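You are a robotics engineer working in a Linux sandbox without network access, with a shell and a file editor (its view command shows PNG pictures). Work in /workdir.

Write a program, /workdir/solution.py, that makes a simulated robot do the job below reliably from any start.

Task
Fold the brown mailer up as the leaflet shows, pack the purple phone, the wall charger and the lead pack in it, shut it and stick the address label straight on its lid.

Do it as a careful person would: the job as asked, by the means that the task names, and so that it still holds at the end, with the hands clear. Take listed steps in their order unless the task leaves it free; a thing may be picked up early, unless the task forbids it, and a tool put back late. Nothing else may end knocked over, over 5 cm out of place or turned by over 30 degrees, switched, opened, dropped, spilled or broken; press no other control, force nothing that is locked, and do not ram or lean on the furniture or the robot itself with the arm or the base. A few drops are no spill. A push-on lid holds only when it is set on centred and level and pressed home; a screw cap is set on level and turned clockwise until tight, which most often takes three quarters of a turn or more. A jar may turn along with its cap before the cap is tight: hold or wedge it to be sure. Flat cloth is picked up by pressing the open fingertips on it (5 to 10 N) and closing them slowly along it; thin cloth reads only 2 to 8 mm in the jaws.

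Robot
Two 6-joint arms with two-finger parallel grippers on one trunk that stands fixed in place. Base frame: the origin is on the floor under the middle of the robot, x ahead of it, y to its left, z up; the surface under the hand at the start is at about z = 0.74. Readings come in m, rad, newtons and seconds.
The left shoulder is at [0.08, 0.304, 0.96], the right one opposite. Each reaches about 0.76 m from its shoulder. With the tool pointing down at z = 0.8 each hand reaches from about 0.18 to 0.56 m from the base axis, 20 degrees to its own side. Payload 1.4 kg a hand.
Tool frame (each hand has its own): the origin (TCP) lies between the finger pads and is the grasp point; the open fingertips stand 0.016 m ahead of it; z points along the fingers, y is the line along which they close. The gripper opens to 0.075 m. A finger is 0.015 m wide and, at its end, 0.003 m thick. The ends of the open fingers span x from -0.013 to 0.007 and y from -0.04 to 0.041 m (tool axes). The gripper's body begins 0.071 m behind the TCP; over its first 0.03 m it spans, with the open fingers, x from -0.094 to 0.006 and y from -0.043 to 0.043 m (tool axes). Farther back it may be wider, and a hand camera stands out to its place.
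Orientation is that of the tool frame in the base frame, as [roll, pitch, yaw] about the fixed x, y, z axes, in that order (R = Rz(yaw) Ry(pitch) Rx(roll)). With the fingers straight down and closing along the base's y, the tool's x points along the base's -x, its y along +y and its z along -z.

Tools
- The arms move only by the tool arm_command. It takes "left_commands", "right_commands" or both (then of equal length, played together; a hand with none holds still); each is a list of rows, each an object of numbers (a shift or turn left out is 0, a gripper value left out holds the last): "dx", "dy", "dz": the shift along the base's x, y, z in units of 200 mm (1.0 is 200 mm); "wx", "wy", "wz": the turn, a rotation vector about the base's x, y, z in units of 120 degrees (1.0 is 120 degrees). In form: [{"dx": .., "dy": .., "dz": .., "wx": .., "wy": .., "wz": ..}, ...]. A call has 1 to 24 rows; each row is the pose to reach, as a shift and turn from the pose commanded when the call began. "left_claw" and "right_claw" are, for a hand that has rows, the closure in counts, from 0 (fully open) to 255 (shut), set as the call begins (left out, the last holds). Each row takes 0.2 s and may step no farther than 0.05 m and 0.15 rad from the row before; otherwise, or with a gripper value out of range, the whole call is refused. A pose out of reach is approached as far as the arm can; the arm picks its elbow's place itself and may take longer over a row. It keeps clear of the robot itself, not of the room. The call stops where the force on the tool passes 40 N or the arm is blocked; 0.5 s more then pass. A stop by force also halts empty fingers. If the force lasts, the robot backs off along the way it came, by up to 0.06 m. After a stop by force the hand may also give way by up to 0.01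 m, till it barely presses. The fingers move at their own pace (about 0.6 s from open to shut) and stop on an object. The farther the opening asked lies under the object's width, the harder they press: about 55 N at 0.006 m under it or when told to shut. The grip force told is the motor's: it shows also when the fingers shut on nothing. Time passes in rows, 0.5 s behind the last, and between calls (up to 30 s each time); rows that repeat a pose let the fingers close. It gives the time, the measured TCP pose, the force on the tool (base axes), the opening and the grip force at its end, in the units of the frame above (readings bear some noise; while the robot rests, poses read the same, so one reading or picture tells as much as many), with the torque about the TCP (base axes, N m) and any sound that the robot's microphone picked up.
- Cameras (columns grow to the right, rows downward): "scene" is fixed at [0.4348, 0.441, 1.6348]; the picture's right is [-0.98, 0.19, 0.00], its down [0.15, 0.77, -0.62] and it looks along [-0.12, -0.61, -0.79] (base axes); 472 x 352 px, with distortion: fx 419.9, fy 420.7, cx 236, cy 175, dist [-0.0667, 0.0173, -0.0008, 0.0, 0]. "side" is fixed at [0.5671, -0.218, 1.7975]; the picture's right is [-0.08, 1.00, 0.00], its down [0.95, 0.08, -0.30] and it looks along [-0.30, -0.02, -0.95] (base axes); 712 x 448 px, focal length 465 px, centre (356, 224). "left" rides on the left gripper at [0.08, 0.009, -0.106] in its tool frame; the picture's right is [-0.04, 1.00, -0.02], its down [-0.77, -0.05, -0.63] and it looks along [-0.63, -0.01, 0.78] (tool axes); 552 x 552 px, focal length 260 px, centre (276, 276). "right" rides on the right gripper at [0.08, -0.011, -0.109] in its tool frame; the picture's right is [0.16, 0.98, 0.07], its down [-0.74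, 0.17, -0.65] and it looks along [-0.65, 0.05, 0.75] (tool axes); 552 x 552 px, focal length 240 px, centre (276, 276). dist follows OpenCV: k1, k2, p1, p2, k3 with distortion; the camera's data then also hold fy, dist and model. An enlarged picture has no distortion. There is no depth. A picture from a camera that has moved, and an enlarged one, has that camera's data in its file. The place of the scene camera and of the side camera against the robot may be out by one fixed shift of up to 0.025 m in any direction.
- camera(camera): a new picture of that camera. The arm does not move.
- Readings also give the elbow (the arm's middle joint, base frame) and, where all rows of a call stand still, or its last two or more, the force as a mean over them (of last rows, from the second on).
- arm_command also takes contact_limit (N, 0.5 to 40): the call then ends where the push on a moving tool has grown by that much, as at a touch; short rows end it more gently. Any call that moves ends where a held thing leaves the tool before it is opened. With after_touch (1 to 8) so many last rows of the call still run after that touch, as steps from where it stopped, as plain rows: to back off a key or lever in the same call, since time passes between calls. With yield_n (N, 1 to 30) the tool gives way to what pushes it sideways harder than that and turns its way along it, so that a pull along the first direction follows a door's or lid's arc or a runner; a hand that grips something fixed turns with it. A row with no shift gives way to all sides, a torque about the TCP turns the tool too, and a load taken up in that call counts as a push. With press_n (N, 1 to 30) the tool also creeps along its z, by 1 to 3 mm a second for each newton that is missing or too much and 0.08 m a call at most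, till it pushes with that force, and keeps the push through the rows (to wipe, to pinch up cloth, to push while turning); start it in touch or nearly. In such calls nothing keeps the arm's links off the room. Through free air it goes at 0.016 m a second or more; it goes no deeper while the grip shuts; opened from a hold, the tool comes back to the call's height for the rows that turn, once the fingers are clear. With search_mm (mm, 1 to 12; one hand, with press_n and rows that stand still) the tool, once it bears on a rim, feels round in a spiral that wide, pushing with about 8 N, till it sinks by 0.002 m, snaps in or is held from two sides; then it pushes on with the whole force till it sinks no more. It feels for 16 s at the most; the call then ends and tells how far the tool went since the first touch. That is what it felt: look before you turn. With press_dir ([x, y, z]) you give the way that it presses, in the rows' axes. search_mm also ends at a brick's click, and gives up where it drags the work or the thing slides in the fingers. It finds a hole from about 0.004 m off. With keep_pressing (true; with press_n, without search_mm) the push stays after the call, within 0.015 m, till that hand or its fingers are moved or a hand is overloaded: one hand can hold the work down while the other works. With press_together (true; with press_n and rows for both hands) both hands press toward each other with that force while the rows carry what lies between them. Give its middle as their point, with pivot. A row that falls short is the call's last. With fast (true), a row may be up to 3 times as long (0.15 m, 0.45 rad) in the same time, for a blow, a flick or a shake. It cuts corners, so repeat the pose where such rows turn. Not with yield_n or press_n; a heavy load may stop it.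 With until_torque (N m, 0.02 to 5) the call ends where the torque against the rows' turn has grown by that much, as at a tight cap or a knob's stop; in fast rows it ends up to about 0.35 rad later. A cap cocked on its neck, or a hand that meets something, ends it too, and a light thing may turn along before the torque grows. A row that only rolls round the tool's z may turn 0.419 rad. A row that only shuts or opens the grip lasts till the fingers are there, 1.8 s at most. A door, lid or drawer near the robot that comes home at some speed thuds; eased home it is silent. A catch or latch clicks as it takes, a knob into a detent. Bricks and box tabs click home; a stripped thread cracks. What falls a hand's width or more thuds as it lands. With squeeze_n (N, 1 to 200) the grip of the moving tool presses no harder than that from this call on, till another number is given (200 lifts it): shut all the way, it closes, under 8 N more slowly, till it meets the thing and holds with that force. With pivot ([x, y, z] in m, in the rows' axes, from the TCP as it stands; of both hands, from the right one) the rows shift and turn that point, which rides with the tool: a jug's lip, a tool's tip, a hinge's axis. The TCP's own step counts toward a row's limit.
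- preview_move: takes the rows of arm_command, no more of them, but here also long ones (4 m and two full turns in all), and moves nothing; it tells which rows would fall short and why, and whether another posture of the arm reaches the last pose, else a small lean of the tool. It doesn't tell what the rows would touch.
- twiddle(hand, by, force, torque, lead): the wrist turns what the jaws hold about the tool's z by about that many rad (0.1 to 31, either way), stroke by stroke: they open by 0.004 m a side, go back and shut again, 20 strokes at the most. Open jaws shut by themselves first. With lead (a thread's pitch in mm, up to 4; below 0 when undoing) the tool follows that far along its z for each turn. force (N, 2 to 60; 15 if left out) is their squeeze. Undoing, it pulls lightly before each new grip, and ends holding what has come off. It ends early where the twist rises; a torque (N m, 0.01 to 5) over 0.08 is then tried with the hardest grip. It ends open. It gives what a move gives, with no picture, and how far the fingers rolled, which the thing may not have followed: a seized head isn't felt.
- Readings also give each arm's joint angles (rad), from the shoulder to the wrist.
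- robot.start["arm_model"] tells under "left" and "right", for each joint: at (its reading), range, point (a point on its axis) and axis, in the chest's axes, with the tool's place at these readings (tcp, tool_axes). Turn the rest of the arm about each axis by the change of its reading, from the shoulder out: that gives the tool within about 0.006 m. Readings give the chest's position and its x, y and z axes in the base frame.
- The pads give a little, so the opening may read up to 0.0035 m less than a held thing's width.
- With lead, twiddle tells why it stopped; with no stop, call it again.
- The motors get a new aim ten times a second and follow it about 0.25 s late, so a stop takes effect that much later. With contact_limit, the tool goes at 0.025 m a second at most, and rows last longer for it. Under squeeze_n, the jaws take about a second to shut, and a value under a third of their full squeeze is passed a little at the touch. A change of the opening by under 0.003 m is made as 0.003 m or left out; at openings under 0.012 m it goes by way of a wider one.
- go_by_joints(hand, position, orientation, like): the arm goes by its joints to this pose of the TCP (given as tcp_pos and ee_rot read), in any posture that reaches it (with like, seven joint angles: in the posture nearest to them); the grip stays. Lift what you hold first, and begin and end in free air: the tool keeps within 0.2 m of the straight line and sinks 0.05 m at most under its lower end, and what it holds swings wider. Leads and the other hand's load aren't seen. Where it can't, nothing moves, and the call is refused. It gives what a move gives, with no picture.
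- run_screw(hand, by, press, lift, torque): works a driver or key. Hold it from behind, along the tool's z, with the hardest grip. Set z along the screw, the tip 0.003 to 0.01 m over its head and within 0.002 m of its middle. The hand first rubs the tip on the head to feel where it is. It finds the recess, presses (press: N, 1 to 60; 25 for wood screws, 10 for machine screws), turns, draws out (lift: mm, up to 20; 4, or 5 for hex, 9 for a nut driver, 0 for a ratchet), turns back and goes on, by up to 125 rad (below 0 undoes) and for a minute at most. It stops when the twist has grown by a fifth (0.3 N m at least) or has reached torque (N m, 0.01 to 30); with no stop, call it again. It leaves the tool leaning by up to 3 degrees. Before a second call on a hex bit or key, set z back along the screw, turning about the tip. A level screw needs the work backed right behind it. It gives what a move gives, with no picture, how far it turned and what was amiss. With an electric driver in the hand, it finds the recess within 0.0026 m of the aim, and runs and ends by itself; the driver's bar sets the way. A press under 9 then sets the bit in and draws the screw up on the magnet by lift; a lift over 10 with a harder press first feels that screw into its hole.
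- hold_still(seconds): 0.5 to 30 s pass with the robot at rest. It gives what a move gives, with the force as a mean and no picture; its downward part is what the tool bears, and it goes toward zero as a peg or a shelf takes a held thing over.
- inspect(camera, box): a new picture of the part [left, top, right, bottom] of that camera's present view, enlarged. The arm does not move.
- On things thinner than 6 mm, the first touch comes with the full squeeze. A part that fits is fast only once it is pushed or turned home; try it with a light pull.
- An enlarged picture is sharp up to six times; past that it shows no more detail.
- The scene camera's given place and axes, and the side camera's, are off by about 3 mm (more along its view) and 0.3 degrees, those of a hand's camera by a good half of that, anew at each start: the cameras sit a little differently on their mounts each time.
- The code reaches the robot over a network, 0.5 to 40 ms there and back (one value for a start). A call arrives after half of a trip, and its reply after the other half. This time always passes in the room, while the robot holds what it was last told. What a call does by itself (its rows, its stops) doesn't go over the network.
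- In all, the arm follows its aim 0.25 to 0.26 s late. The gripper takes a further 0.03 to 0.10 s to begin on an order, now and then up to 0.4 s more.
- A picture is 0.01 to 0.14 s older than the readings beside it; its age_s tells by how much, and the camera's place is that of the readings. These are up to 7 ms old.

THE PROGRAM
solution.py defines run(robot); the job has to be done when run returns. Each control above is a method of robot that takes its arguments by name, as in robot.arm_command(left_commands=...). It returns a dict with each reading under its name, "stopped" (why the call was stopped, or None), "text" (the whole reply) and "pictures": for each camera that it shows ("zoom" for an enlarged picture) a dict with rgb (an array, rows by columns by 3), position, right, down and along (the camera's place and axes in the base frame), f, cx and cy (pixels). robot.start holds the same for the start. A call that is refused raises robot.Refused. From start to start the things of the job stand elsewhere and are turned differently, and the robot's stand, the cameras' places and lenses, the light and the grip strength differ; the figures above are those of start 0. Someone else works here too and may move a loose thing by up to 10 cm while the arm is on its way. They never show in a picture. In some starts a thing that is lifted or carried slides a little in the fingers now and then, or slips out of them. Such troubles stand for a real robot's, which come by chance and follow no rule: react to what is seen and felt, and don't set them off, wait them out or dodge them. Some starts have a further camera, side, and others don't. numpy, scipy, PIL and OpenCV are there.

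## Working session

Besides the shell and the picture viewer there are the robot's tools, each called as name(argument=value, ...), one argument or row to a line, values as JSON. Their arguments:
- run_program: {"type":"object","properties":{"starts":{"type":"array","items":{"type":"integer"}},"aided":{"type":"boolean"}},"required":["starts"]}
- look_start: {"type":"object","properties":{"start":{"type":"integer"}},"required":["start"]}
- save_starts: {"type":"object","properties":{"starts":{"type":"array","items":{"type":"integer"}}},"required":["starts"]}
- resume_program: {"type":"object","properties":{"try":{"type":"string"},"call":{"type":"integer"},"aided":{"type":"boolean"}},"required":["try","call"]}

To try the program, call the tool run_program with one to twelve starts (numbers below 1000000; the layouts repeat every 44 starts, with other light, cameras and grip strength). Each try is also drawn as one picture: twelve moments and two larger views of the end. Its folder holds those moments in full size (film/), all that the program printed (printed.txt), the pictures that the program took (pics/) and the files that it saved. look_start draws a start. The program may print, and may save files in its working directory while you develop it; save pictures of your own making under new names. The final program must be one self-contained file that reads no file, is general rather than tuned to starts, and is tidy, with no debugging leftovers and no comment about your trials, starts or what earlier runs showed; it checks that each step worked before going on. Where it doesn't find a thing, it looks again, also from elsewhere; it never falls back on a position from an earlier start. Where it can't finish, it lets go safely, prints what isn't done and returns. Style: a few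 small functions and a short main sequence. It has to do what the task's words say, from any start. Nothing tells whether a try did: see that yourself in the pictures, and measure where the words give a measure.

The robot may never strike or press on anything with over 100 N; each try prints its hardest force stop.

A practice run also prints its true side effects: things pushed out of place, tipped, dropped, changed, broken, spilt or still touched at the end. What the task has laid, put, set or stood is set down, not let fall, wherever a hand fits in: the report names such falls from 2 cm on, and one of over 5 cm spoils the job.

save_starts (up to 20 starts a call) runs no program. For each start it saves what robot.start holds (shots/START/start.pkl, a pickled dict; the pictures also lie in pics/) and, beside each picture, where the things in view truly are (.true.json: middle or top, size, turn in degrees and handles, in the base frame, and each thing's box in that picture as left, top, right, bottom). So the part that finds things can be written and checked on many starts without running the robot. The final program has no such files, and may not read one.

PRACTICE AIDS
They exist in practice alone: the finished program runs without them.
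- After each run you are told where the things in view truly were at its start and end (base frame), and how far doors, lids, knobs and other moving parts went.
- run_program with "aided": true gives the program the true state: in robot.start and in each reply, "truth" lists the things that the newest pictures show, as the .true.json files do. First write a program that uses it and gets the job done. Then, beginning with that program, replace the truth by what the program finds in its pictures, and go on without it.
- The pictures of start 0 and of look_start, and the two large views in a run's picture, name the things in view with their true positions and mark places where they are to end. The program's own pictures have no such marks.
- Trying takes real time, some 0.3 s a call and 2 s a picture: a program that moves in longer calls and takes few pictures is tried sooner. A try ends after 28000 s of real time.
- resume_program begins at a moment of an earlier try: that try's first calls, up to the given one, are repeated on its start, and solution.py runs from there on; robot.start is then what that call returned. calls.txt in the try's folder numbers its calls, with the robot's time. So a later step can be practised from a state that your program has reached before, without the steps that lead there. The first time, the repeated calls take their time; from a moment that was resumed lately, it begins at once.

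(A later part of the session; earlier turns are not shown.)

```bash
cd /workdir; wc -l dev/*.py
```

```text
   33 dev/clear.py
  336 dev/core.py
   51 dev/dry.py
   48 dev/flatfit.py
   38 dev/kin.py
   61 dev/lab.py
   14 dev/layouts.py
   54 dev/mailer.py
   12 dev/main1.py
   12 dev/mont.py
   19 dev/precal.py
   20 dev/reach.py
   32 dev/shape.py
  180 dev/steps.py
   16 dev/util.py
  926 total
```

```bash
cd /workdir; cat dev/core.py
```

```text
import re

import numpy as np
import cv2
from scipy.ndimage import map_coordinates
from scipy.spatial import cKDTree
from scipy.spatial.transform import Rotation

# ---------------------------------------------------------------- geometry (mm, rad)

X_AXIS, Y_AXIS, UP = np.eye(3)
inv = np.linalg.inv
norm = np.linalg.norm
rad = np.radians


def unit(v):
    return np.asarray(v, float) / norm(v)


def rot(v):
    return cv2.Rodrigues(np.asarray(v, float))[0]


def rotvec(R):
    return Rotation.from_matrix(R).as_rotvec()


def frame(R=None, p=(0, 0, 0)):
    M = np.eye(4)
    M[:3, 3] = p
    if R is not None:
        M[:3, :3] = R
    return M


def shift(x=0.0, y=0.0, z=0.0):
    return frame(None, (x, y, z))


def turn(axis, degrees, about=(0, 0, 0)):
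    R = rot(unit(axis) * rad(degrees))
    return frame(R, np.asarray(about) - R @ about)


def apply(M, points):
    return np.asarray(points, float) @ M[:3, :3].T + M[:3, 3]


def between(A, B, t):
    R = rot(rotvec(B[:3, :3] @ A[:3, :3].T) * t) @ A[:3, :3]
    return frame(R, A[:3, 3] + t * (B[:3, 3] - A[:3, 3]))


def offset(A, B):
    """Shift and rotation vector that lead from pose A to pose B."""
    return np.r_[B[:3, 3] - A[:3, 3], rotvec(B[:3, :3] @ A[:3, :3].T)]


# ---------------------------------------------------------------- arms

JOINTS = [0, 1, 3, 4, 5, 6]
TIP = shift(z=16)
STIFFNESS = np.array([80, 80, 80, 10, 10, 10.0])
FRICTION = np.array([7, 4, 6, 9, 10, 10]) * 1e-3
FRICTION_PER_NM = np.array([0, 1.85, 2, 10, 8, 0]) * 1e-3
DROOP = np.array([0, -3, -3, 0, 0, 0]) * 1e-3
FLEX = np.array([0, 1, 1, 5, 1, 0]) * 1e-3
BACKLASH = np.array([4, 1.2, 0.5, 0.9, 1.1, 1.2]) * 1e-3
LINK_MASS = (1.4, 1.0, 0.45, 0.4, 0.7)
PACE = np.array([1.6, 1.6, 1.2, 1, 1, 0.8])
# The hand as balls: x, y, z, radius.
FINGER = np.array([(x, r - 2, -h, r) for h, r, xs in ((3, 4, [0]), (20, 6, [0, -20]), (40, 8, [0, -20, -38]),
                                                      (66, 11, [-3, -28, -55, -82])) for x in xs])
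PALM = np.array([(x, y, -89, 13) for x in (-84, -56, -28, -2) for y in (-35, 0, 35)]
                + [(-44, 0, z, 31) for z in (-120, -150, -182)] + [(10, 0, -122, 9), (45, 0, -122, 9), (84, 0, -126, 20)])


class Arm:
    """One arm. Poses are those of the point between the fingertips, in the base frame."""

    def __init__(self, start, name):
        model = start["arm_model"][name]
        chest = np.array(start["chest position"])
        self.name = name
        self.side = 1 if name == "right" else -1
        self.zero = np.array(model["at"])[JOINTS]
        self.low, self.high = np.array(model["range"])[JOINTS].T
        self.points = (np.array(model["point"])[JOINTS] + chest) * 1e3
        self.axes = np.array([unit(model["axis"][j]) for j in JOINTS])
        axes = Rotation.from_matrix(np.array(model["tool_axes"]).T).as_matrix()
        self.tool = frame(axes, (np.array(model["tcp"]) + chest) * 1e3) @ TIP
        self.offsets = np.zeros(6)
        self.mount = np.eye(4)
        self.trim = np.eye(4)
        self.q = self.zero
        self.read(start)
        self.sent = self.tcp
        self.aim = self.wanted = self.q
        self.way = np.zeros(6)
        self.push = np.zeros(3)

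    def chain(self, q):
        """Tip pose by the motors' angles, with each joint's axis and a point on it."""
        R, p, axes, points = np.eye(3), np.zeros(3), [], []
        for axis, point, angle in zip(self.axes, self.points, q - self.zero):
            axes.append(R @ axis)
            points.append(R @ point + p)
            R = R @ rot(axis * angle)
            p = points[-1] - R @ point
        return frame(R, p) @ self.tool, np.array(axes), np.array(points)

    def jacobian(self, q):
        M, axes, points = self.chain(q)
        return M, np.vstack([np.cross(axes, M[:3, 3] - points).T, axes.T])

    def weight(self, q):
        """Torque of the arm's own weight on each joint."""
        M, axes, p = self.chain(q)
        centres = np.array([*(p[1:4] + p[2:5]) / 2, p[5], apply(M, (-44, 0, -116))])
        mass = np.array(LINK_MASS)[:, None]
        levers = [(mass * (centres - p[j]))[max(j - 1, 0):].sum(0) for j in range(6)]
        return (np.cross(levers, -9.81e-3 * UP) * axes).sum(1)

    def inverse(self, pose):
        """Joint angles for a tip pose, with the elbow up, and by how many mm it is out of reach."""
        wrist = apply(pose, (-44, 0, -182.3)) - (60, -300.1 * self.side, 960)
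        heading = np.arctan2(wrist[1], wrist[0])
        axes = rot(-heading * UP) @ pose[:3, :3]
        pitch, swivel = np.arctan2(axes[0, 2], axes[2, 2]) % (2 * np.pi), -np.arcsin(axes[1, 2])
        roll = (rot(pitch * Y_AXIS) @ rot(swivel * X_AXIS)).T @ axes[:, 0]
        out, up = norm(wrist[:2]) - 20 - 74 * np.sin(pitch), wrist[2] - 74 * np.cos(pitch)
        span = min(np.hypot(out, up), 510)
        elbow = np.arccos((span ** 2 - 264 ** 2 - 252.3 ** 2) / (2 * 264 * 252.3))
        shoulder = np.arctan2(out, up) - np.arctan2(252.3 * np.sin(elbow), 264 + 252.3 * np.cos(elbow))
        elbow += 0.2404
        q = (self.side * heading, shoulder, elbow, pitch - shoulder - elbow,
             np.pi / 2 + self.side * swivel, self.side * np.arctan2(roll[1], roll[0]))
        return np.array(q), np.hypot(out, up) - 510

    def bend(self, q, way):
        """What the links' angles have over the motors'."""
        return self.offsets + FLEX * self.weight(q) - BACKLASH * way

    def forward(self, q, way):
        return self.trim @ self.mount @ self.chain(q + self.bend(q, way))[0]

    def solve(self, goal):
        """Motor angles for a true pose, and about how many mm there are to spare."""
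        q, miss = self.inverse(inv(self.trim @ self.mount) @ goal)
        q = q - self.bend(q, 0)
        return q, min(-miss, 200 * np.minimum(q - self.low, self.high - q).min())

    def balls(self, q, gap):
        """Centres and radii of balls that fill the hand and the forearm."""
        M, _, p = self.chain(q + self.offsets)
        finger = FINGER + (0, gap / 2, 0, 0)
        parts = np.vstack([finger, finger * (1, -1, 1, 1), PALM])
        centres = np.vstack([apply(M, parts[:, :3]), p[4], np.linspace(p[3], p[2], 6)])
        return apply(self.trim @ self.mount, centres), np.r_[parts[:, 3], 42, 42, [32] * 5]

    def read(self, reply):
        R = Rotation.from_euler("xyz", reply[self.name + "_ee_rot"]).as_matrix()
        self.tcp = frame(R, np.array(reply[self.name + "_tcp_pos"]) * 1e3)
        self.q = self.inverse(self.tcp @ TIP)[0]
        self.gap = reply[self.name + "_finger_gap"] * 1e3

    @property
    def slack(self):
        return np.clip((self.aim - self.q) / 0.008, -1, 1)

    @property
    def pose(self):
        return self.forward(self.q, self.slack)

    @property
    def goal(self):
        return self.forward(self.wanted, 0)

    @property
    def force(self):
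        """What the fingertips press with (N), by how far the joints fall short."""
        J = self.jacobian(self.q)[1][:3].T * 1e-3
        scale = 1 / (STIFFNESS * (FRICTION + FRICTION_PER_NM * np.abs(self.weight(self.q))))
        return self.push + np.linalg.lstsq(J * scale[:, None], STIFFNESS * (self.wanted - self.q) * scale)[0]

    def command(self, q, push):
        """TCP pose to send so that the soft, sticky joints come to q and press with push (N)."""
        M, J = self.jacobian(q)
        torque = J[:3].T @ push * 1e-3
        self.way = np.clip(self.way + (q - self.wanted) / 0.002 + (torque - J[:3].T @ self.push * 1e-3) / 0.2, -1, 1)
        band = FRICTION + FRICTION_PER_NM * np.abs(self.weight(q) - torque) + BACKLASH
        aim = q + 0.9 * band * self.way + DROOP + torque / STIFFNESS
        self.wanted, self.push = q, push
        self.aim = np.clip(aim, self.low + 0.005, self.high - 0.005)
        return self.chain(self.aim)[0] @ inv(TIP)


def row(start, pose):
    return dict(zip(("dx", "dy", "dz", "wx", "wy", "wz"),
                    map(float, offset(start, pose) / np.repeat([200, rad(120)], 3))))


class Rig:
    """Both arms, moved along joint paths."""

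    def __init__(self, robot):
        self.robot = robot
        self.left, self.right = self.arms = [Arm(robot.start, name) for name in ("left", "right")]
        self.reply = robot.start

    def take(self, reply):
        self.reply = reply
        for arm in self.arms:
            arm.read(reply)

    def play(self, paths, settle=1, **options):
        """paths: for each arm a list of (joint angles, push)."""
        count = max(map(len, paths.values())) + settle
        for arm in paths:
            if not arm.push.any():
                arm.way = np.clip(arm.way + (arm.wanted - arm.q) / 0.002, -1, 1)
        first, stops = 0, 0
        while first < count:
            rows = range(first, min(first + 24, count))
            for arm, path in paths.items():
                poses = [arm.command(*path[min(i, len(path) - 1)]) for i in rows]
                options[arm.name + "_commands"] = [row(arm.sent, pose) for pose in poses]
                arm.sent = poses[-1]
            self.take(self.robot.arm_command(fast=True, **options))
            first = rows.stop
            if "now the measured one" in self.reply["text"]:
                for arm in self.arms:
                    arm.sent = arm.tcp
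                    paths.setdefault(arm, [(arm.wanted, arm.push)])
            stop = self.reply["stopped"]
            if stop:
                print("STOP", stop[:90])
                stops += 1
                if stops > 2:
                    raise RuntimeError(stop)
                first = rows.start + int(re.search(r"row (\d+)", stop).group(1)) - 1
            if "out of reach" in self.reply["text"]:
                raise RuntimeError([l for l in self.reply["text"].split("\n") if "out of reach" in l])

    def move(self, routes, speed=80.0, settle=1, **options):
        """Straight lines through poses, or (pose, push) pairs; the arms keep in step."""
        paths = {arm: [(arm.wanted, arm.push)] for arm in routes}
        last = {arm: (arm.goal, arm.push) for arm in routes}
        for i in range(max(map(len, routes.values()))):
            stops = {arm: route[min(i, len(route) - 1)] for arm, route in routes.items()}
            stops = {arm: s if isinstance(s, tuple) else (s, np.zeros(3)) for arm, s in stops.items()}
            gaps = [offset(last[arm][0], stops[arm][0]) for arm in routes]
            forces = [norm(last[arm][1] - stops[arm][1]) / 3 for arm in routes]
            steps = int(np.ceil(max(1, *forces, *(max(norm(g[:3]) / (0.2 * speed), norm(g[3:]) / 0.15) for g in gaps))))
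            for arm, (pose, push) in stops.items():
                for t in np.arange(1, steps + 1) / steps:
                    q = posture(arm, between(last[arm][0], pose, t))
                    paths[arm].append((q, last[arm][1] * (1 - t) + np.asarray(push) * t))
            last = {arm: (pose, np.asarray(push, float)) for arm, (pose, push) in stops.items()}
        self.play({arm: path[1:] for arm, path in paths.items()}, settle, **options)

    def room(self, arm, gap):
        """A function that tells by how many mm a posture stays clear of everything."""
        things = cKDTree(self.obstacles())
        other = self.arms[arm is self.left]
        others, widths = other.balls(other.q, other.gap)

        def clearance(q):
            if (q < arm.low).any() or (q > arm.high).any():
                return -100
            centres, radii = arm.balls(q, gap)
            beam = np.hypot(np.maximum(centres[:, 0] - 145, 0), np.maximum(np.abs(centres[:, 2] - 820) - 30, 0)) - 20
            arms = (norm(centres[:, None] - others, axis=2) - widths).min(1) - 15
            return (np.min([things.query(centres)[0], centres[:, 2] - self.table, beam, arms], 0) - radii).min()
        return clearance

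    def swing(self, arm, goal, gap=None):
        """Through free air, by the joints and round whatever is in the way."""
        clearance = self.room(arm, max(arm.gap, gap or 0))
        start, end = arm.wanted, posture(arm, goal)
        ends = np.array([clearance(start), clearance(end)]) - 2

        def shortfall(path):
            needed = np.minimum((ends + 40 * norm((path[:, None] - (start, end)) * PACE, axis=2)).min(1), 30)
            return max(need - clearance(q) for q, need in zip(path, needed))

        random, best = np.random.default_rng(0), (np.inf, None)
        for spread in np.linspace(0, 1, 120):
            bows = spread * (random.normal(0, 0.8, (2, 6)) / PACE + (0, -0.5, -0.3, 0, 0, 0))
            lack = shortfall(curve(start, end, bows, 0.07))
            if lack < best[0]:
                best = (lack, bows)
            if lack <= 0:
                break
        if best[0] > 0 or min(ends) < 0:
            tight(arm, best[0], ends)
        options = {} if gap is None else {arm.name + "_claw": claw(gap)}
        self.play({arm: [(q, np.zeros(3)) for q in curve(start, end, best[1], 0.17)]}, 2, **options)

    def grip(self, arm, gap, **options):
        options[arm.name + "_claw"] = int(round(255 * (1 - gap / 75)))
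        self.play({arm: [(arm.wanted, arm.push)]}, 2, **options)


def claw(gap):
    return int(round(255 * (1 - min(gap, 75) / 75)))


def curve(start, end, bows, step):
    """Joint angles along a smooth path that bows away from the straight one."""
    knots = np.linspace(start, end, 4) + np.vstack([np.zeros(6), bows, np.zeros(6)])
    count = 4 + int(norm(np.diff(knots, axis=0) * PACE, axis=1).sum() / step)
    t = (1 - np.cos(np.pi * np.arange(1, count + 1) / count)) / 2
    return np.array([(1 - t) ** 3, 3 * t * (1 - t) ** 2, 3 * t * t * (1 - t), t ** 3]).T @ knots


def tight(arm, lack, ends):
    print("TIGHT", arm.name, round(lack), ends.round())


def unreachable(arm, q, miss):
    raise RuntimeError(f"{arm.name} misses by {miss:.0f} at {np.degrees(q).round()}")


def posture(arm, goal):
    q, spare = arm.solve(goal)
    if spare < 0:
        unreachable(arm, q, -spare)
    return q


def hand(point, camera, lean=0.0, toward=0.0):
    """Fingers down at point, camera side at the azimuth camera, wrist leaning toward an azimuth."""
    axis = (-np.sin(rad(toward)), np.cos(rad(toward)), 0)
    return shift(*point) @ turn(axis, lean) @ turn(UP, camera) @ turn(X_AXIS, 180)
```

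```bash
cd /workdir; cat dev/steps.py
```

```text
from lab import *
from mailer import *
def down(n):return (0,0,-n)
FILLS={p:fill(o) for p,o in OUTLINES.items()}
TN={'front':'front wall','back':'back wall','lid':'lid','tuck':'tuck flap','wing':'%s lid wing','outer':'%s outer wall','top':'%s wall top','inner':'%s inner wall','front ear':'%s front ear','back ear':'%s back ear'}
def cloud(rig,S):
    B=seen(rig,S)
    return np.vstack([apply(B@np.diag([s,1,1,1])@fold(p,*[LAST.get('brown mailer '+TN[c].replace('%s',n),0) for c in lineage(p)]),P) for p,P in FILLS.items() for s,n in((1,'right'),(-1,'left'))])
def believe(**k):
    for n,a in SHORT.items():
        v=k.get(a,k.get(a[1:]) if a[0] in'lr' else None)
        if v is not None:LAST['brown mailer '+n]=v
def go(rig,goals,**o):
    for a,g in goals.items():rig.swing(a,g,75*(1-o[a.name+'_claw']/255) if a.name+'_claw' in o else None)
def rest(a,z=960):return hand((300,-330*a.side,z),180)
def drag(rig,S,x=385,y=15,yaw=-90):
    L,R=rig.arms;B=box(rig.reply);C=shift(x,y,B[2,3])@turn(UP,yaw);H=lambda a,z:hand((125*a.side,0,z),-90+45*a.side,0,0)
    go(rig,{a:B@H(a,40) for a in(L,R)},left_claw=250,right_claw=250)
    rig.move({a:[B@H(a,6),(B@H(a,0),down(7))] for a in(L,R)},speed=40,settle=2);S('down',L,R)
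    rig.move({a:[(between(B,C,t)@H(a,0),down(7)) for t in(.25,.5,.75,1)] for a in(L,R)},speed=40,settle=3);S('dragged',L,R)
    e={a:offset(a.pose,a.goal)[:2] for a in(L,R)}
    rig.move({a:[(shift(*e[a])@a.goal,down(7))] for a in(L,R)},speed=40,settle=3);S('dragged',L,R)
    rig.move({a:[a.pose,shift(z=40)@a.pose] for a in(L,R)});S('up')
def front(rig,S):
    L,R=rig.arms;B=box(rig.reply)
    G=lambda z,a=0:B@turn(-X_AXIS,a,(0,-50,0))@hand((50,-48-37.5,z+3),0,40,0)
    go(rig,{R:G(40),L:rest(L)},right_claw=0);rig.robot.camera(camera='right')
    rig.move({R:[G(10,-4)]});rig.move({R:[G(2,-4),(G(0,-4),down(16))]},speed=20)
    for t in np.arange(-3.6,3,.7):
        rig.move({R:[(G(-1,t),down(16))]},right_claw=claw(72));rig.grip(R,64);print(f"t{t:.1f} {rig.reply['right_grasp_force']}",end=' ')
        if rig.reply['right_grasp_force']>=4 or S.dry:break
    rig.move({R:[(G(-1,t+3),down(16))]},speed=25,settle=0)
    rig.move({R:[(G(-1,a),down(16)) for a in(9,20,30,43)]},speed=40,settle=6,right_claw=claw(60));S('roll',R)
    rig.grip(R,75)
    rig.move({R:[(G(-1,a),down(8)) for a in(30,15,0)]});S('rest',R)
    rig.move({R:[(G(-1,0)@shift(y=-0),down(14))]},right_claw=claw(56),settle=3);S('second',R)
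    rig.move({R:[(G(-1,a),down(14)) for a in(15,30,43)]},speed=60,settle=4);S('roll',R)
    rig.grip(R,75)
    rig.move({R:[(G(-1,a),down(8)) for a in(30,15,0)]});S('rest',R)
    P=lambda v,z,f:(B@hand((50,v,z),0,40,0),down(f))
    for w in(33,43,58,90):
        g=27/np.tan(rad(w));rig.move({R:[P(-56-62*np.cos(rad(w))+g/2,62*np.sin(rad(w))-31,7)]},right_claw=claw(g),speed=150);S('sc',R)
    S('closed',R);B=box(rig.reply);S.need('front wall',60)
def peek(rig,S,tag,B,*pts):
    if S.dry:return
    o={}
    for p in pts:o.update(things(zoom(rig.robot,'side' if 'side' in rig.robot.start['pictures'] else 'scene',apply(B,p),14)))
    print(tag,' '.join(f"{SHORT[n[13:]]}={t['now']:.3g}" for n,t in sorted(o.items()) if 'now' in t and abs(t['now']-LAST.get(n,0))>1.5 and not LAST.update({n:t['now']})))
def place(B,x,y,yaw):return shift(x,y,B[2,3])@turn(UP,yaw)
def seen(rig,S):
    B=getattr(rig,'B',box(rig.reply)) if S.dry else box(rig.reply)
    return shift(z=util.truth(startno())['brown mailer']['centre'][2]*1e3-.8-B[2,3])@B
def over(rig,S):
    L,R=rig.arms;B=place(box(rig.reply),390,0,-104)
    W=lambda a:B@fold('front',a)@pinch(50,-101,-50,90)
    rig.move({R:[(W(a),down(7)) for a in(105,125,145)]});S('over',R)
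    D=frame(W(145)[:3,:3],W(163)[:3,3])@shift(y=0)
    rig.move({R:[(shift(z=-3)@D,down(9))]},right_claw=claw(7),settle=2);S('press',R)
    rig.move({R:[(R.goal,R.force*UP)]},settle=16);S('press',R)
    rig.move({R:[(W(145),down(6))]});rig.grip(R,0);S('back',R)
    rig.move({R:[(W(a),down(4)) for a in(125,110)]+[W(92)]});rig.grip(R,20);S('rest',R)
HOLD=lambda a=90:fold('front',a)@pinch(50,-92,-50,90)
def back(rig,S):
    L,R=rig.arms;B=box(rig.reply)
    rig.move({R:[B@HOLD()]});rig.grip(R,0);B=place(B,390,-10,-82)
    T=lambda r:B@turn((-83,163,0),r,(219,40,0))
    E=lambda r,w,e,t:T(r)@mirror(fold('back ear',w,e)@pinch(122,99,t,-90)@shift(z=10),-1)
    rig.move({R:[T(4)@HOLD(),T(13)@HOLD()]});S('rolled',R)
    go(rig,{L:E(13,0,20,-8)@shift(z=-60)},left_claw=claw(60))
    rig.move({L:[E(13,0,20,-8)]});rig.grip(L,0);S('pinched',L)
    P=((10,30,25,5),(5,60,18,22),(0,90,0,30))
    rig.move({R:[T(p[0])@HOLD() for p in P],L:[(E(*p),down(4)) for p in P]},speed=70);S('lift',L)
    rig.grip(R,30);rig.move({R:[R.goal@shift(z=-50),B@shift(150,-30,80)@HOLD()]},speed=150)
    B=place(B,400,-10,-75)
    rig.move({L:[(E(0,w,e,30),down(8)) for w,e in((110,-5),(135,-18),(156,-32))]},settle=18);S('over',L)
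def back2(rig,S):
    L,R=rig.arms;B=place(box(rig.reply),385,-10,-95)
    E=lambda r,w,e,t:B@mirror(fold('back ear',w,e)@pinch(122,99,t,-90)@shift(z=10),-1)
    rig.move({L:[(E(0,135,-20,30),down(7)),(E(0,110,-15,30),down(4)),E(0,86,-12,30)]});S('up',L);rig.B=B
GRIP=lambda side,a=88:mirror(fold('front',a)@pinch(60 if side>0 else 56,-100,-41,90),side)
def hold(rig,S,side):
    A=rig.arms[side>0];B=seen(rig,S);H=B@GRIP(side,86)
    go(rig,{A:H@shift(z=-60)},**{A.name+'_claw':claw(40)});rig.move({A:[H]});rig.grip(A,0);rig.move({A:[(H,down(12))]});S('hold',A)
def ear(rig,S,side,which,held=False):
    A=rig.arms[side>0];B=seen(rig,S);c=A.name+'_claw'
    if which=='back':H=[B@mirror(fold('back ear',85,e)@pinch(122,99,t,-90)@shift(z=10),side) for e,t in((0,30),(30,30),(60,32),(90,36),(112,41),(129,45))]
    else:H=[B@mirror(fold('front ear',86,e)@pinch(118,-94,-t,-90),side) for e,t in((10,65),(45,90),(75,115),(90,118),(115,118),(140,112))]
    if not held:
        go(rig,{A:H[0]@shift(z=-55)},**{c:claw(40)});rig.move({A:H[:1]});rig.grip(A,0);S('pinch',A)
    rig.move({A:H[1:]},settle=18);S('ear',A)
    rig.move({A:[H[4],H[3]]});rig.grip(A,25);rig.move({A:[A.goal@shift(z=-50),shift(z=30)@A.goal@shift(z=-50)]});S('off')
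def rollpose(B,side):
    def H(p,lean,gap=0,back=37):return B@mirror(shift(*p)@turn(Y_AXIS,lean)@hand((0,0,0),-90,back,-90)@shift(y=-gap/2),side)
    return H,lambda o,t,z=-1.5:apply(fold('inner',o,t,t),(197,-5,z))
def roll(rig,S,side):
    A=rig.arms[side>0];O=rig.arms[side<0];B=seen(rig,S);c=A.name+'_claw';G=O.goal;H,Q=rollpose(B,side)
    rig.move({O:[B@turn(Y_AXIS,-6*side,(-(219 if side<0 else 92)*side,0,0))@inv(B)@G],A:[shift(y=-60*side,z=20)@A.goal]});go(rig,{A:H((250,-5,80),55)},**{c:252})
    rig.move({A:[H((240,-5,25),55),H((195,-5,14),55)]});S('under',A)
    rig.move({O:[(B@fold('front',-5)@inv(B)@G,down(12))]});S('down',A,O);B=seen(rig,S);H,Q=rollpose(B,side)
    rig.move({A:[H(Q(o,t,-5),l) for o,t,l in((28,9,52),(50,7,35))]});S('up',A)
    rig.move({A:[H(Q(68,6,-2),28,66),H(Q(88,8,-2),25,66)]},speed=120,**{c:claw(66)});S('up',A)
    rig.move({O:[(B@fold('front',4)@inv(B)@G,down(12))],A:[H(Q(90,14,-2),22,66),(H(Q(90,28,-1),15,66),down(1)),(H(Q(90,38,0),8,66),down(2))]});S('over',A)
def erect(rig,S):
    L,R=rig.arms;rig.B=shift(y=70)@seen(rig,S)
    rig.move({L:[(L.goal,down(1.5)),(shift(y=70)@L.goal,down(1.5))],R:[(R.goal,down(1)),(shift(y=70)@R.goal,down(1))]},speed=40,settle=2);S('moved',L,R);B=seen(rig,S)
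    E=lambda w,e,t=34:B@fold('back ear',w,e)@pinch(122,97,t,-90)@shift(z=8)
    rig.grip(R,25);rig.move({R:[R.goal@shift(z=-60),B@shift(130,-10,60)@inv(B)@R.goal]},speed=150,settle=0);peek(rig,S,'',B,(0,56,55))
    go(rig,{R:E(76,0)@shift(z=-50)},right_claw=claw(45));rig.move({R:[E(76,0)]});rig.grip(R,0);S('at',L,R);peek(rig,S,'',B,(0,56,55))
    rig.move({R:[(frame(E(95,0)[:3,:3],E(90,0)[:3,3]),down(5))]},speed=30,settle=3);S('erect',L,R);peek(rig,S,'',B,(0,56,55))
def finish(rig,S,side):
    A=rig.arms[side>0];O=rig.arms[side<0];B=seen(rig,S);c=A.name+'_claw';H,Q=rollpose(B,side)
    for u,v,z,g,l,f,b in((72,0,46,50,0,2,37),(78,6,38,32,-3,3,40),(83,12,32,20,-5,4,43),(86,16,26,13,-5,6,45),(87,16,18,11,-5,9,45),(88,16,10,10,-3,14,45)):
        rig.move({A:[(H((u,v,z),l,0,b),down(f))]},settle=3,speed=30,**{c:claw(g)});S('shut',A)
    rig.robot.camera(camera=A.name)
    rig.move({A:[A.pose]});rig.grip(A,30);S('open',A)
    rig.move({A:[H((88,0,85),0)]});peek(rig,S,'',B,(0,56,55),(0,-56,55),(88*side,0,60));S.need(A.name+' wall top',70)
def left(rig,S):hold(rig,S,1);ear(rig,S,-1,'back',True);ear(rig,S,-1,'front')
def rolll(rig,S):roll(rig,S,-1)
def finl(rig,S):finish(rig,S,-1)
def home(rig,S,side=-1):
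    A=rig.arms[side>0];B=seen(rig,S);c=A.name+'_claw';H,Q=rollpose(B,side)
    rig.move({A:[H((88.4,0,75),0)]});rig.move({A:[H((88.4,0,72),0)]},settle=3,**{c:252})
    for f in(8,18):rig.move({A:[(H((88.4,0,65),0),down(f))]},speed=20,settle=2);S('home',A)
    rig.move({A:[H((88.4,0,75),0)]});S('off');peek(rig,S,'',B,(0,56,55),(0,-56,55))
def right(rig,S):
    L,R=rig.arms;B=seen(rig,S);H,Q=rollpose(B,-1)
    rig.move({L:[H((88,0,80),0),H((115,0,95),20)]},settle=0);hold(rig,S,-1);B=seen(rig,S)
    rig.move({R:[R.goal@shift(z=-50)]},settle=0);sweep(rig,S,1,1);sweep(rig,S,1,-1)
def sweep(rig,S,side,end):
    A=rig.arms[side>0];B=seen(rig,S);c=A.name+'_claw'
    def P(e,k,lean,to,r=42,z=28):
        return B@mirror(hand((88.4+r*np.cos(rad(e))+k*np.sin(rad(e)),end*(58-r*np.sin(rad(e))+k*np.cos(rad(e))),z),-158,lean,to),side)
    W=((0,22,35,-25),(30,11,35,-35),(60,6,35,-50),(85,5,33,-60),(110,4,30,-70),(130,3,32,-78),(152,2,33,-85)) if end>0 else [(e,k,20,0) for e,k in((0,20),(30,8),(60,6),(85,5),(110,4),(130,4),(154,3))]
    go(rig,{A:P(*W[0],80,45)},**{c:252});rig.move({A:[P(*w) for w in W]},settle=2);S('ear',A)
    for _ in range(2):rig.move({A:[(A.goal,A.force*[1,1,0])]},settle=10);S('ear',A)
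    rig.move({A:[P(*w) for w in W[-2:2:-1]]+[P(*W[2]),P(*W[2],50,85)]});S('off');peek(rig,S,'',B,(60,56*end,55))
def rollr(rig,S):
    O,A=rig.arms;B=seen(rig,S);c=A.name+'_claw';G=O.goal;H,Q=rollpose(B,1)
    rig.move({O:[B@turn(Y_AXIS,-7,(-92,0,0))@inv(B)@G],A:[shift(x=-40,y=-100)@A.goal]});go(rig,{A:H((250,-5,80),55)},**{c:252})
    rig.move({A:[H((240,-5,25),55),H((195,-5,14),55)]});S('under',A)
    rig.move({O:[(G,down(10))]});S('down',A,O);B=seen(rig,S);H,Q=rollpose(B,1)
    rig.move({A:[H(Q(o,t,-5),l) for o,t,l in((28,9,52),(50,7,35))]});S('up',A)
    rig.move({A:[H(Q(68,6,-2),28,66),H(Q(88,8,-2),25,66)]},speed=120,**{c:claw(66)});S('up',A)
    rig.move({A:[H(Q(90,14,-2),22,66),(H(Q(90,28,-1),15,66),down(1)),(H(Q(90,38,0),8,66),down(2)),(H(Q(90,52,0),0,66),down(2))]});S('over',A);S.need('right outer wall',75)
def finr(rig,S):finish(rig,S,1)
def lidback(rig,S):
    L,R=rig.arms;B=seen(rig,S);P=lambda l:B@hand(apply(fold('lid',86,l),(55,215,6)),-140,35,-60)
    go(rig,{R:P(30)});rig.move({R:[P(l) for l in(0,-20,-38)]},settle=8);S('lid',R);rig.move({R:[P(10)]});peek(rig,S,'',B,(0,60,55),(0,80,150))
def tuck(rig,S):
    L,R=rig.arms;B=seen(rig,S);P=lambda l,k,t:B@fold('tuck',87,l,k)@pinch(52,258,t,-90)
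    rig.move({R:[shift(y=-70,z=60)@R.goal]},settle=0);go(rig,{R:P(-17,0,20)@shift(z=-50)},right_claw=claw(60));rig.move({R:[P(-17,0,20)]});rig.grip(R,0);S('pinch',R)
    rig.move({R:[P(-20,40,18),P(-22,80,12),P(-24,118,2)]},settle=18);S('tuck',R,L)
def tuck2(rig,S):
    L,R=rig.arms;B=seen(rig,S);P=lambda l,k,t:B@fold('tuck',87,l,k)@pinch(52,258,t,-90);believe(F=87,B=87,L=-17,T=66,o=90,t=90,i=90,fe=90,be=90)
    rig.move({R:[P(-20,90,8),P(-18,68,10)]});rig.grip(R,40);rig.move({R:[R.goal@shift(z=-70)]});rig.grip(L,30);rig.move({L:[L.pose,L.goal@shift(z=-70)]});go(rig,{L:rest(L),R:rest(R)});peek(rig,S,'',B,(0,80,150))
def pack(rig,S):
    L,R=rig.arms;B=seen(rig,S);z=1.6;T=util.truth(startno());T['wall charger'].update(centre=[.331,.231,.75],yaw=-91)
    for n,h in(('purple phone',15),('lead pack',16),('wall charger',16)):
        t=T[n];c=np.array(t['centre'])*1e3;c[2]=B[2,3]+4.5;yaw=t['yaw']+90*(h==15)
        l,G=next((l,hand(c,k,l,k)) for l in(0,10,20,30,38) for k in(yaw,yaw+180) if min(L.solve(shift(z=d)@hand(c,k,l,k))[1] for d in(0,30))>3)
        go(rig,{L:shift(z=30)@G},left_claw=0);rig.move({L:[G]});rig.grip(L,0,squeeze_n=9);rig.play({L:[(L.wanted,L.push)]},6);S('grip',L);rig.move({L:[shift(z=30)@G,shift(-60,0,130)@G]});S('lift',L)
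        P=B@hand((0,6,z+4.5),180,l,180);go(rig,{L:shift(z=90-z)@P});rig.move({L:[shift(z=6)@P,(P,down(2))]});S('put',L);rig.grip(L,L.gap+12);rig.move({L:[shift(z=100-z)@P,shift(y=120,z=110-z)@P]});z+=h
    rig.grip(L,20,squeeze_n=200)
def wings(rig,S):
    L,R=rig.arms;B=seen(rig,S)
    P=lambda a,l,w,k,x=124,y=192:B@mirror(hand(apply(fold('wing',87,l,w),(x,y,-k)),-140,45,-10),a.side)
    go(rig,{a:P(a,-17,0,25,175) for a in(L,R)},left_claw=252,right_claw=252)
    for W in(((-17,0,25),(-14,22,6),(-10,45,4)),((-5,70,3),(0,96,2)),((15,96,2),(30,96,2)),((45,96,2),(57,94,2))):
        rig.move({a:[(P(a,*w),B[:3,0]*-a.side*w[1]/30) for w in W] for a in(L,R)},speed=40,settle=2);S('wing',L,R)
    rig.move({a:[P(a,57,94,30)] for a in(L,R)});S('off');peek(rig,S,'',B,(0,0,110));S.need('lid',38);believe(w=90);S.dry and believe(L=52)
def shut(rig,S):
    L,R=rig.arms;B=seen(rig,S);l0=LAST.get('brown mailer lid',52);V=B[:3,1]
    K=lambda v,z=50,u=-5:B@hand((u,v,z),-90,45,180)
    P=lambda l,t,k=2,u=5:B@hand(apply(fold('tuck',87,l,t),(u,266,-k)),-90,45,-25)
    go(rig,{L:K(90,90,-90),R:P(l0,65,35,90)});rig.move({L:[K(80),K(65)],R:[P(l0,65,25),P(l0,65,8)]});S('at',L,R)
    for l,t,f in((l0+2,80,3),(55,98,5),(57,112,7),(68,112,7)):rig.move({L:[(K(63),-V*f)],R:[(P(l,t),V*f)]},speed=30,settle=2);S('tuck',L,R)
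    rig.move({L:[K(80),K(90,90,-90)],R:[P(68,112,25),shift(z=70)@P(68,112,25)]});S('off');peek(rig,S,'',B,(0,-30,90))
    D=lambda l,k:B@hand(apply(fold('lid',87,l),(5,210,-k)),-90,20,-25)
    rig.move({R:[D(60,15),D(75,2),(D(93,2),down(4))]},speed=40,settle=2);S('press',R)
    rig.move({R:[(D(93,2),down(12))]},settle=2);S('press',R);rig.move({R:[D(93,60)]});go(rig,{L:rest(L),R:rest(R)});peek(rig,S,'',B,(0,-30,70),(0,30,70))
```

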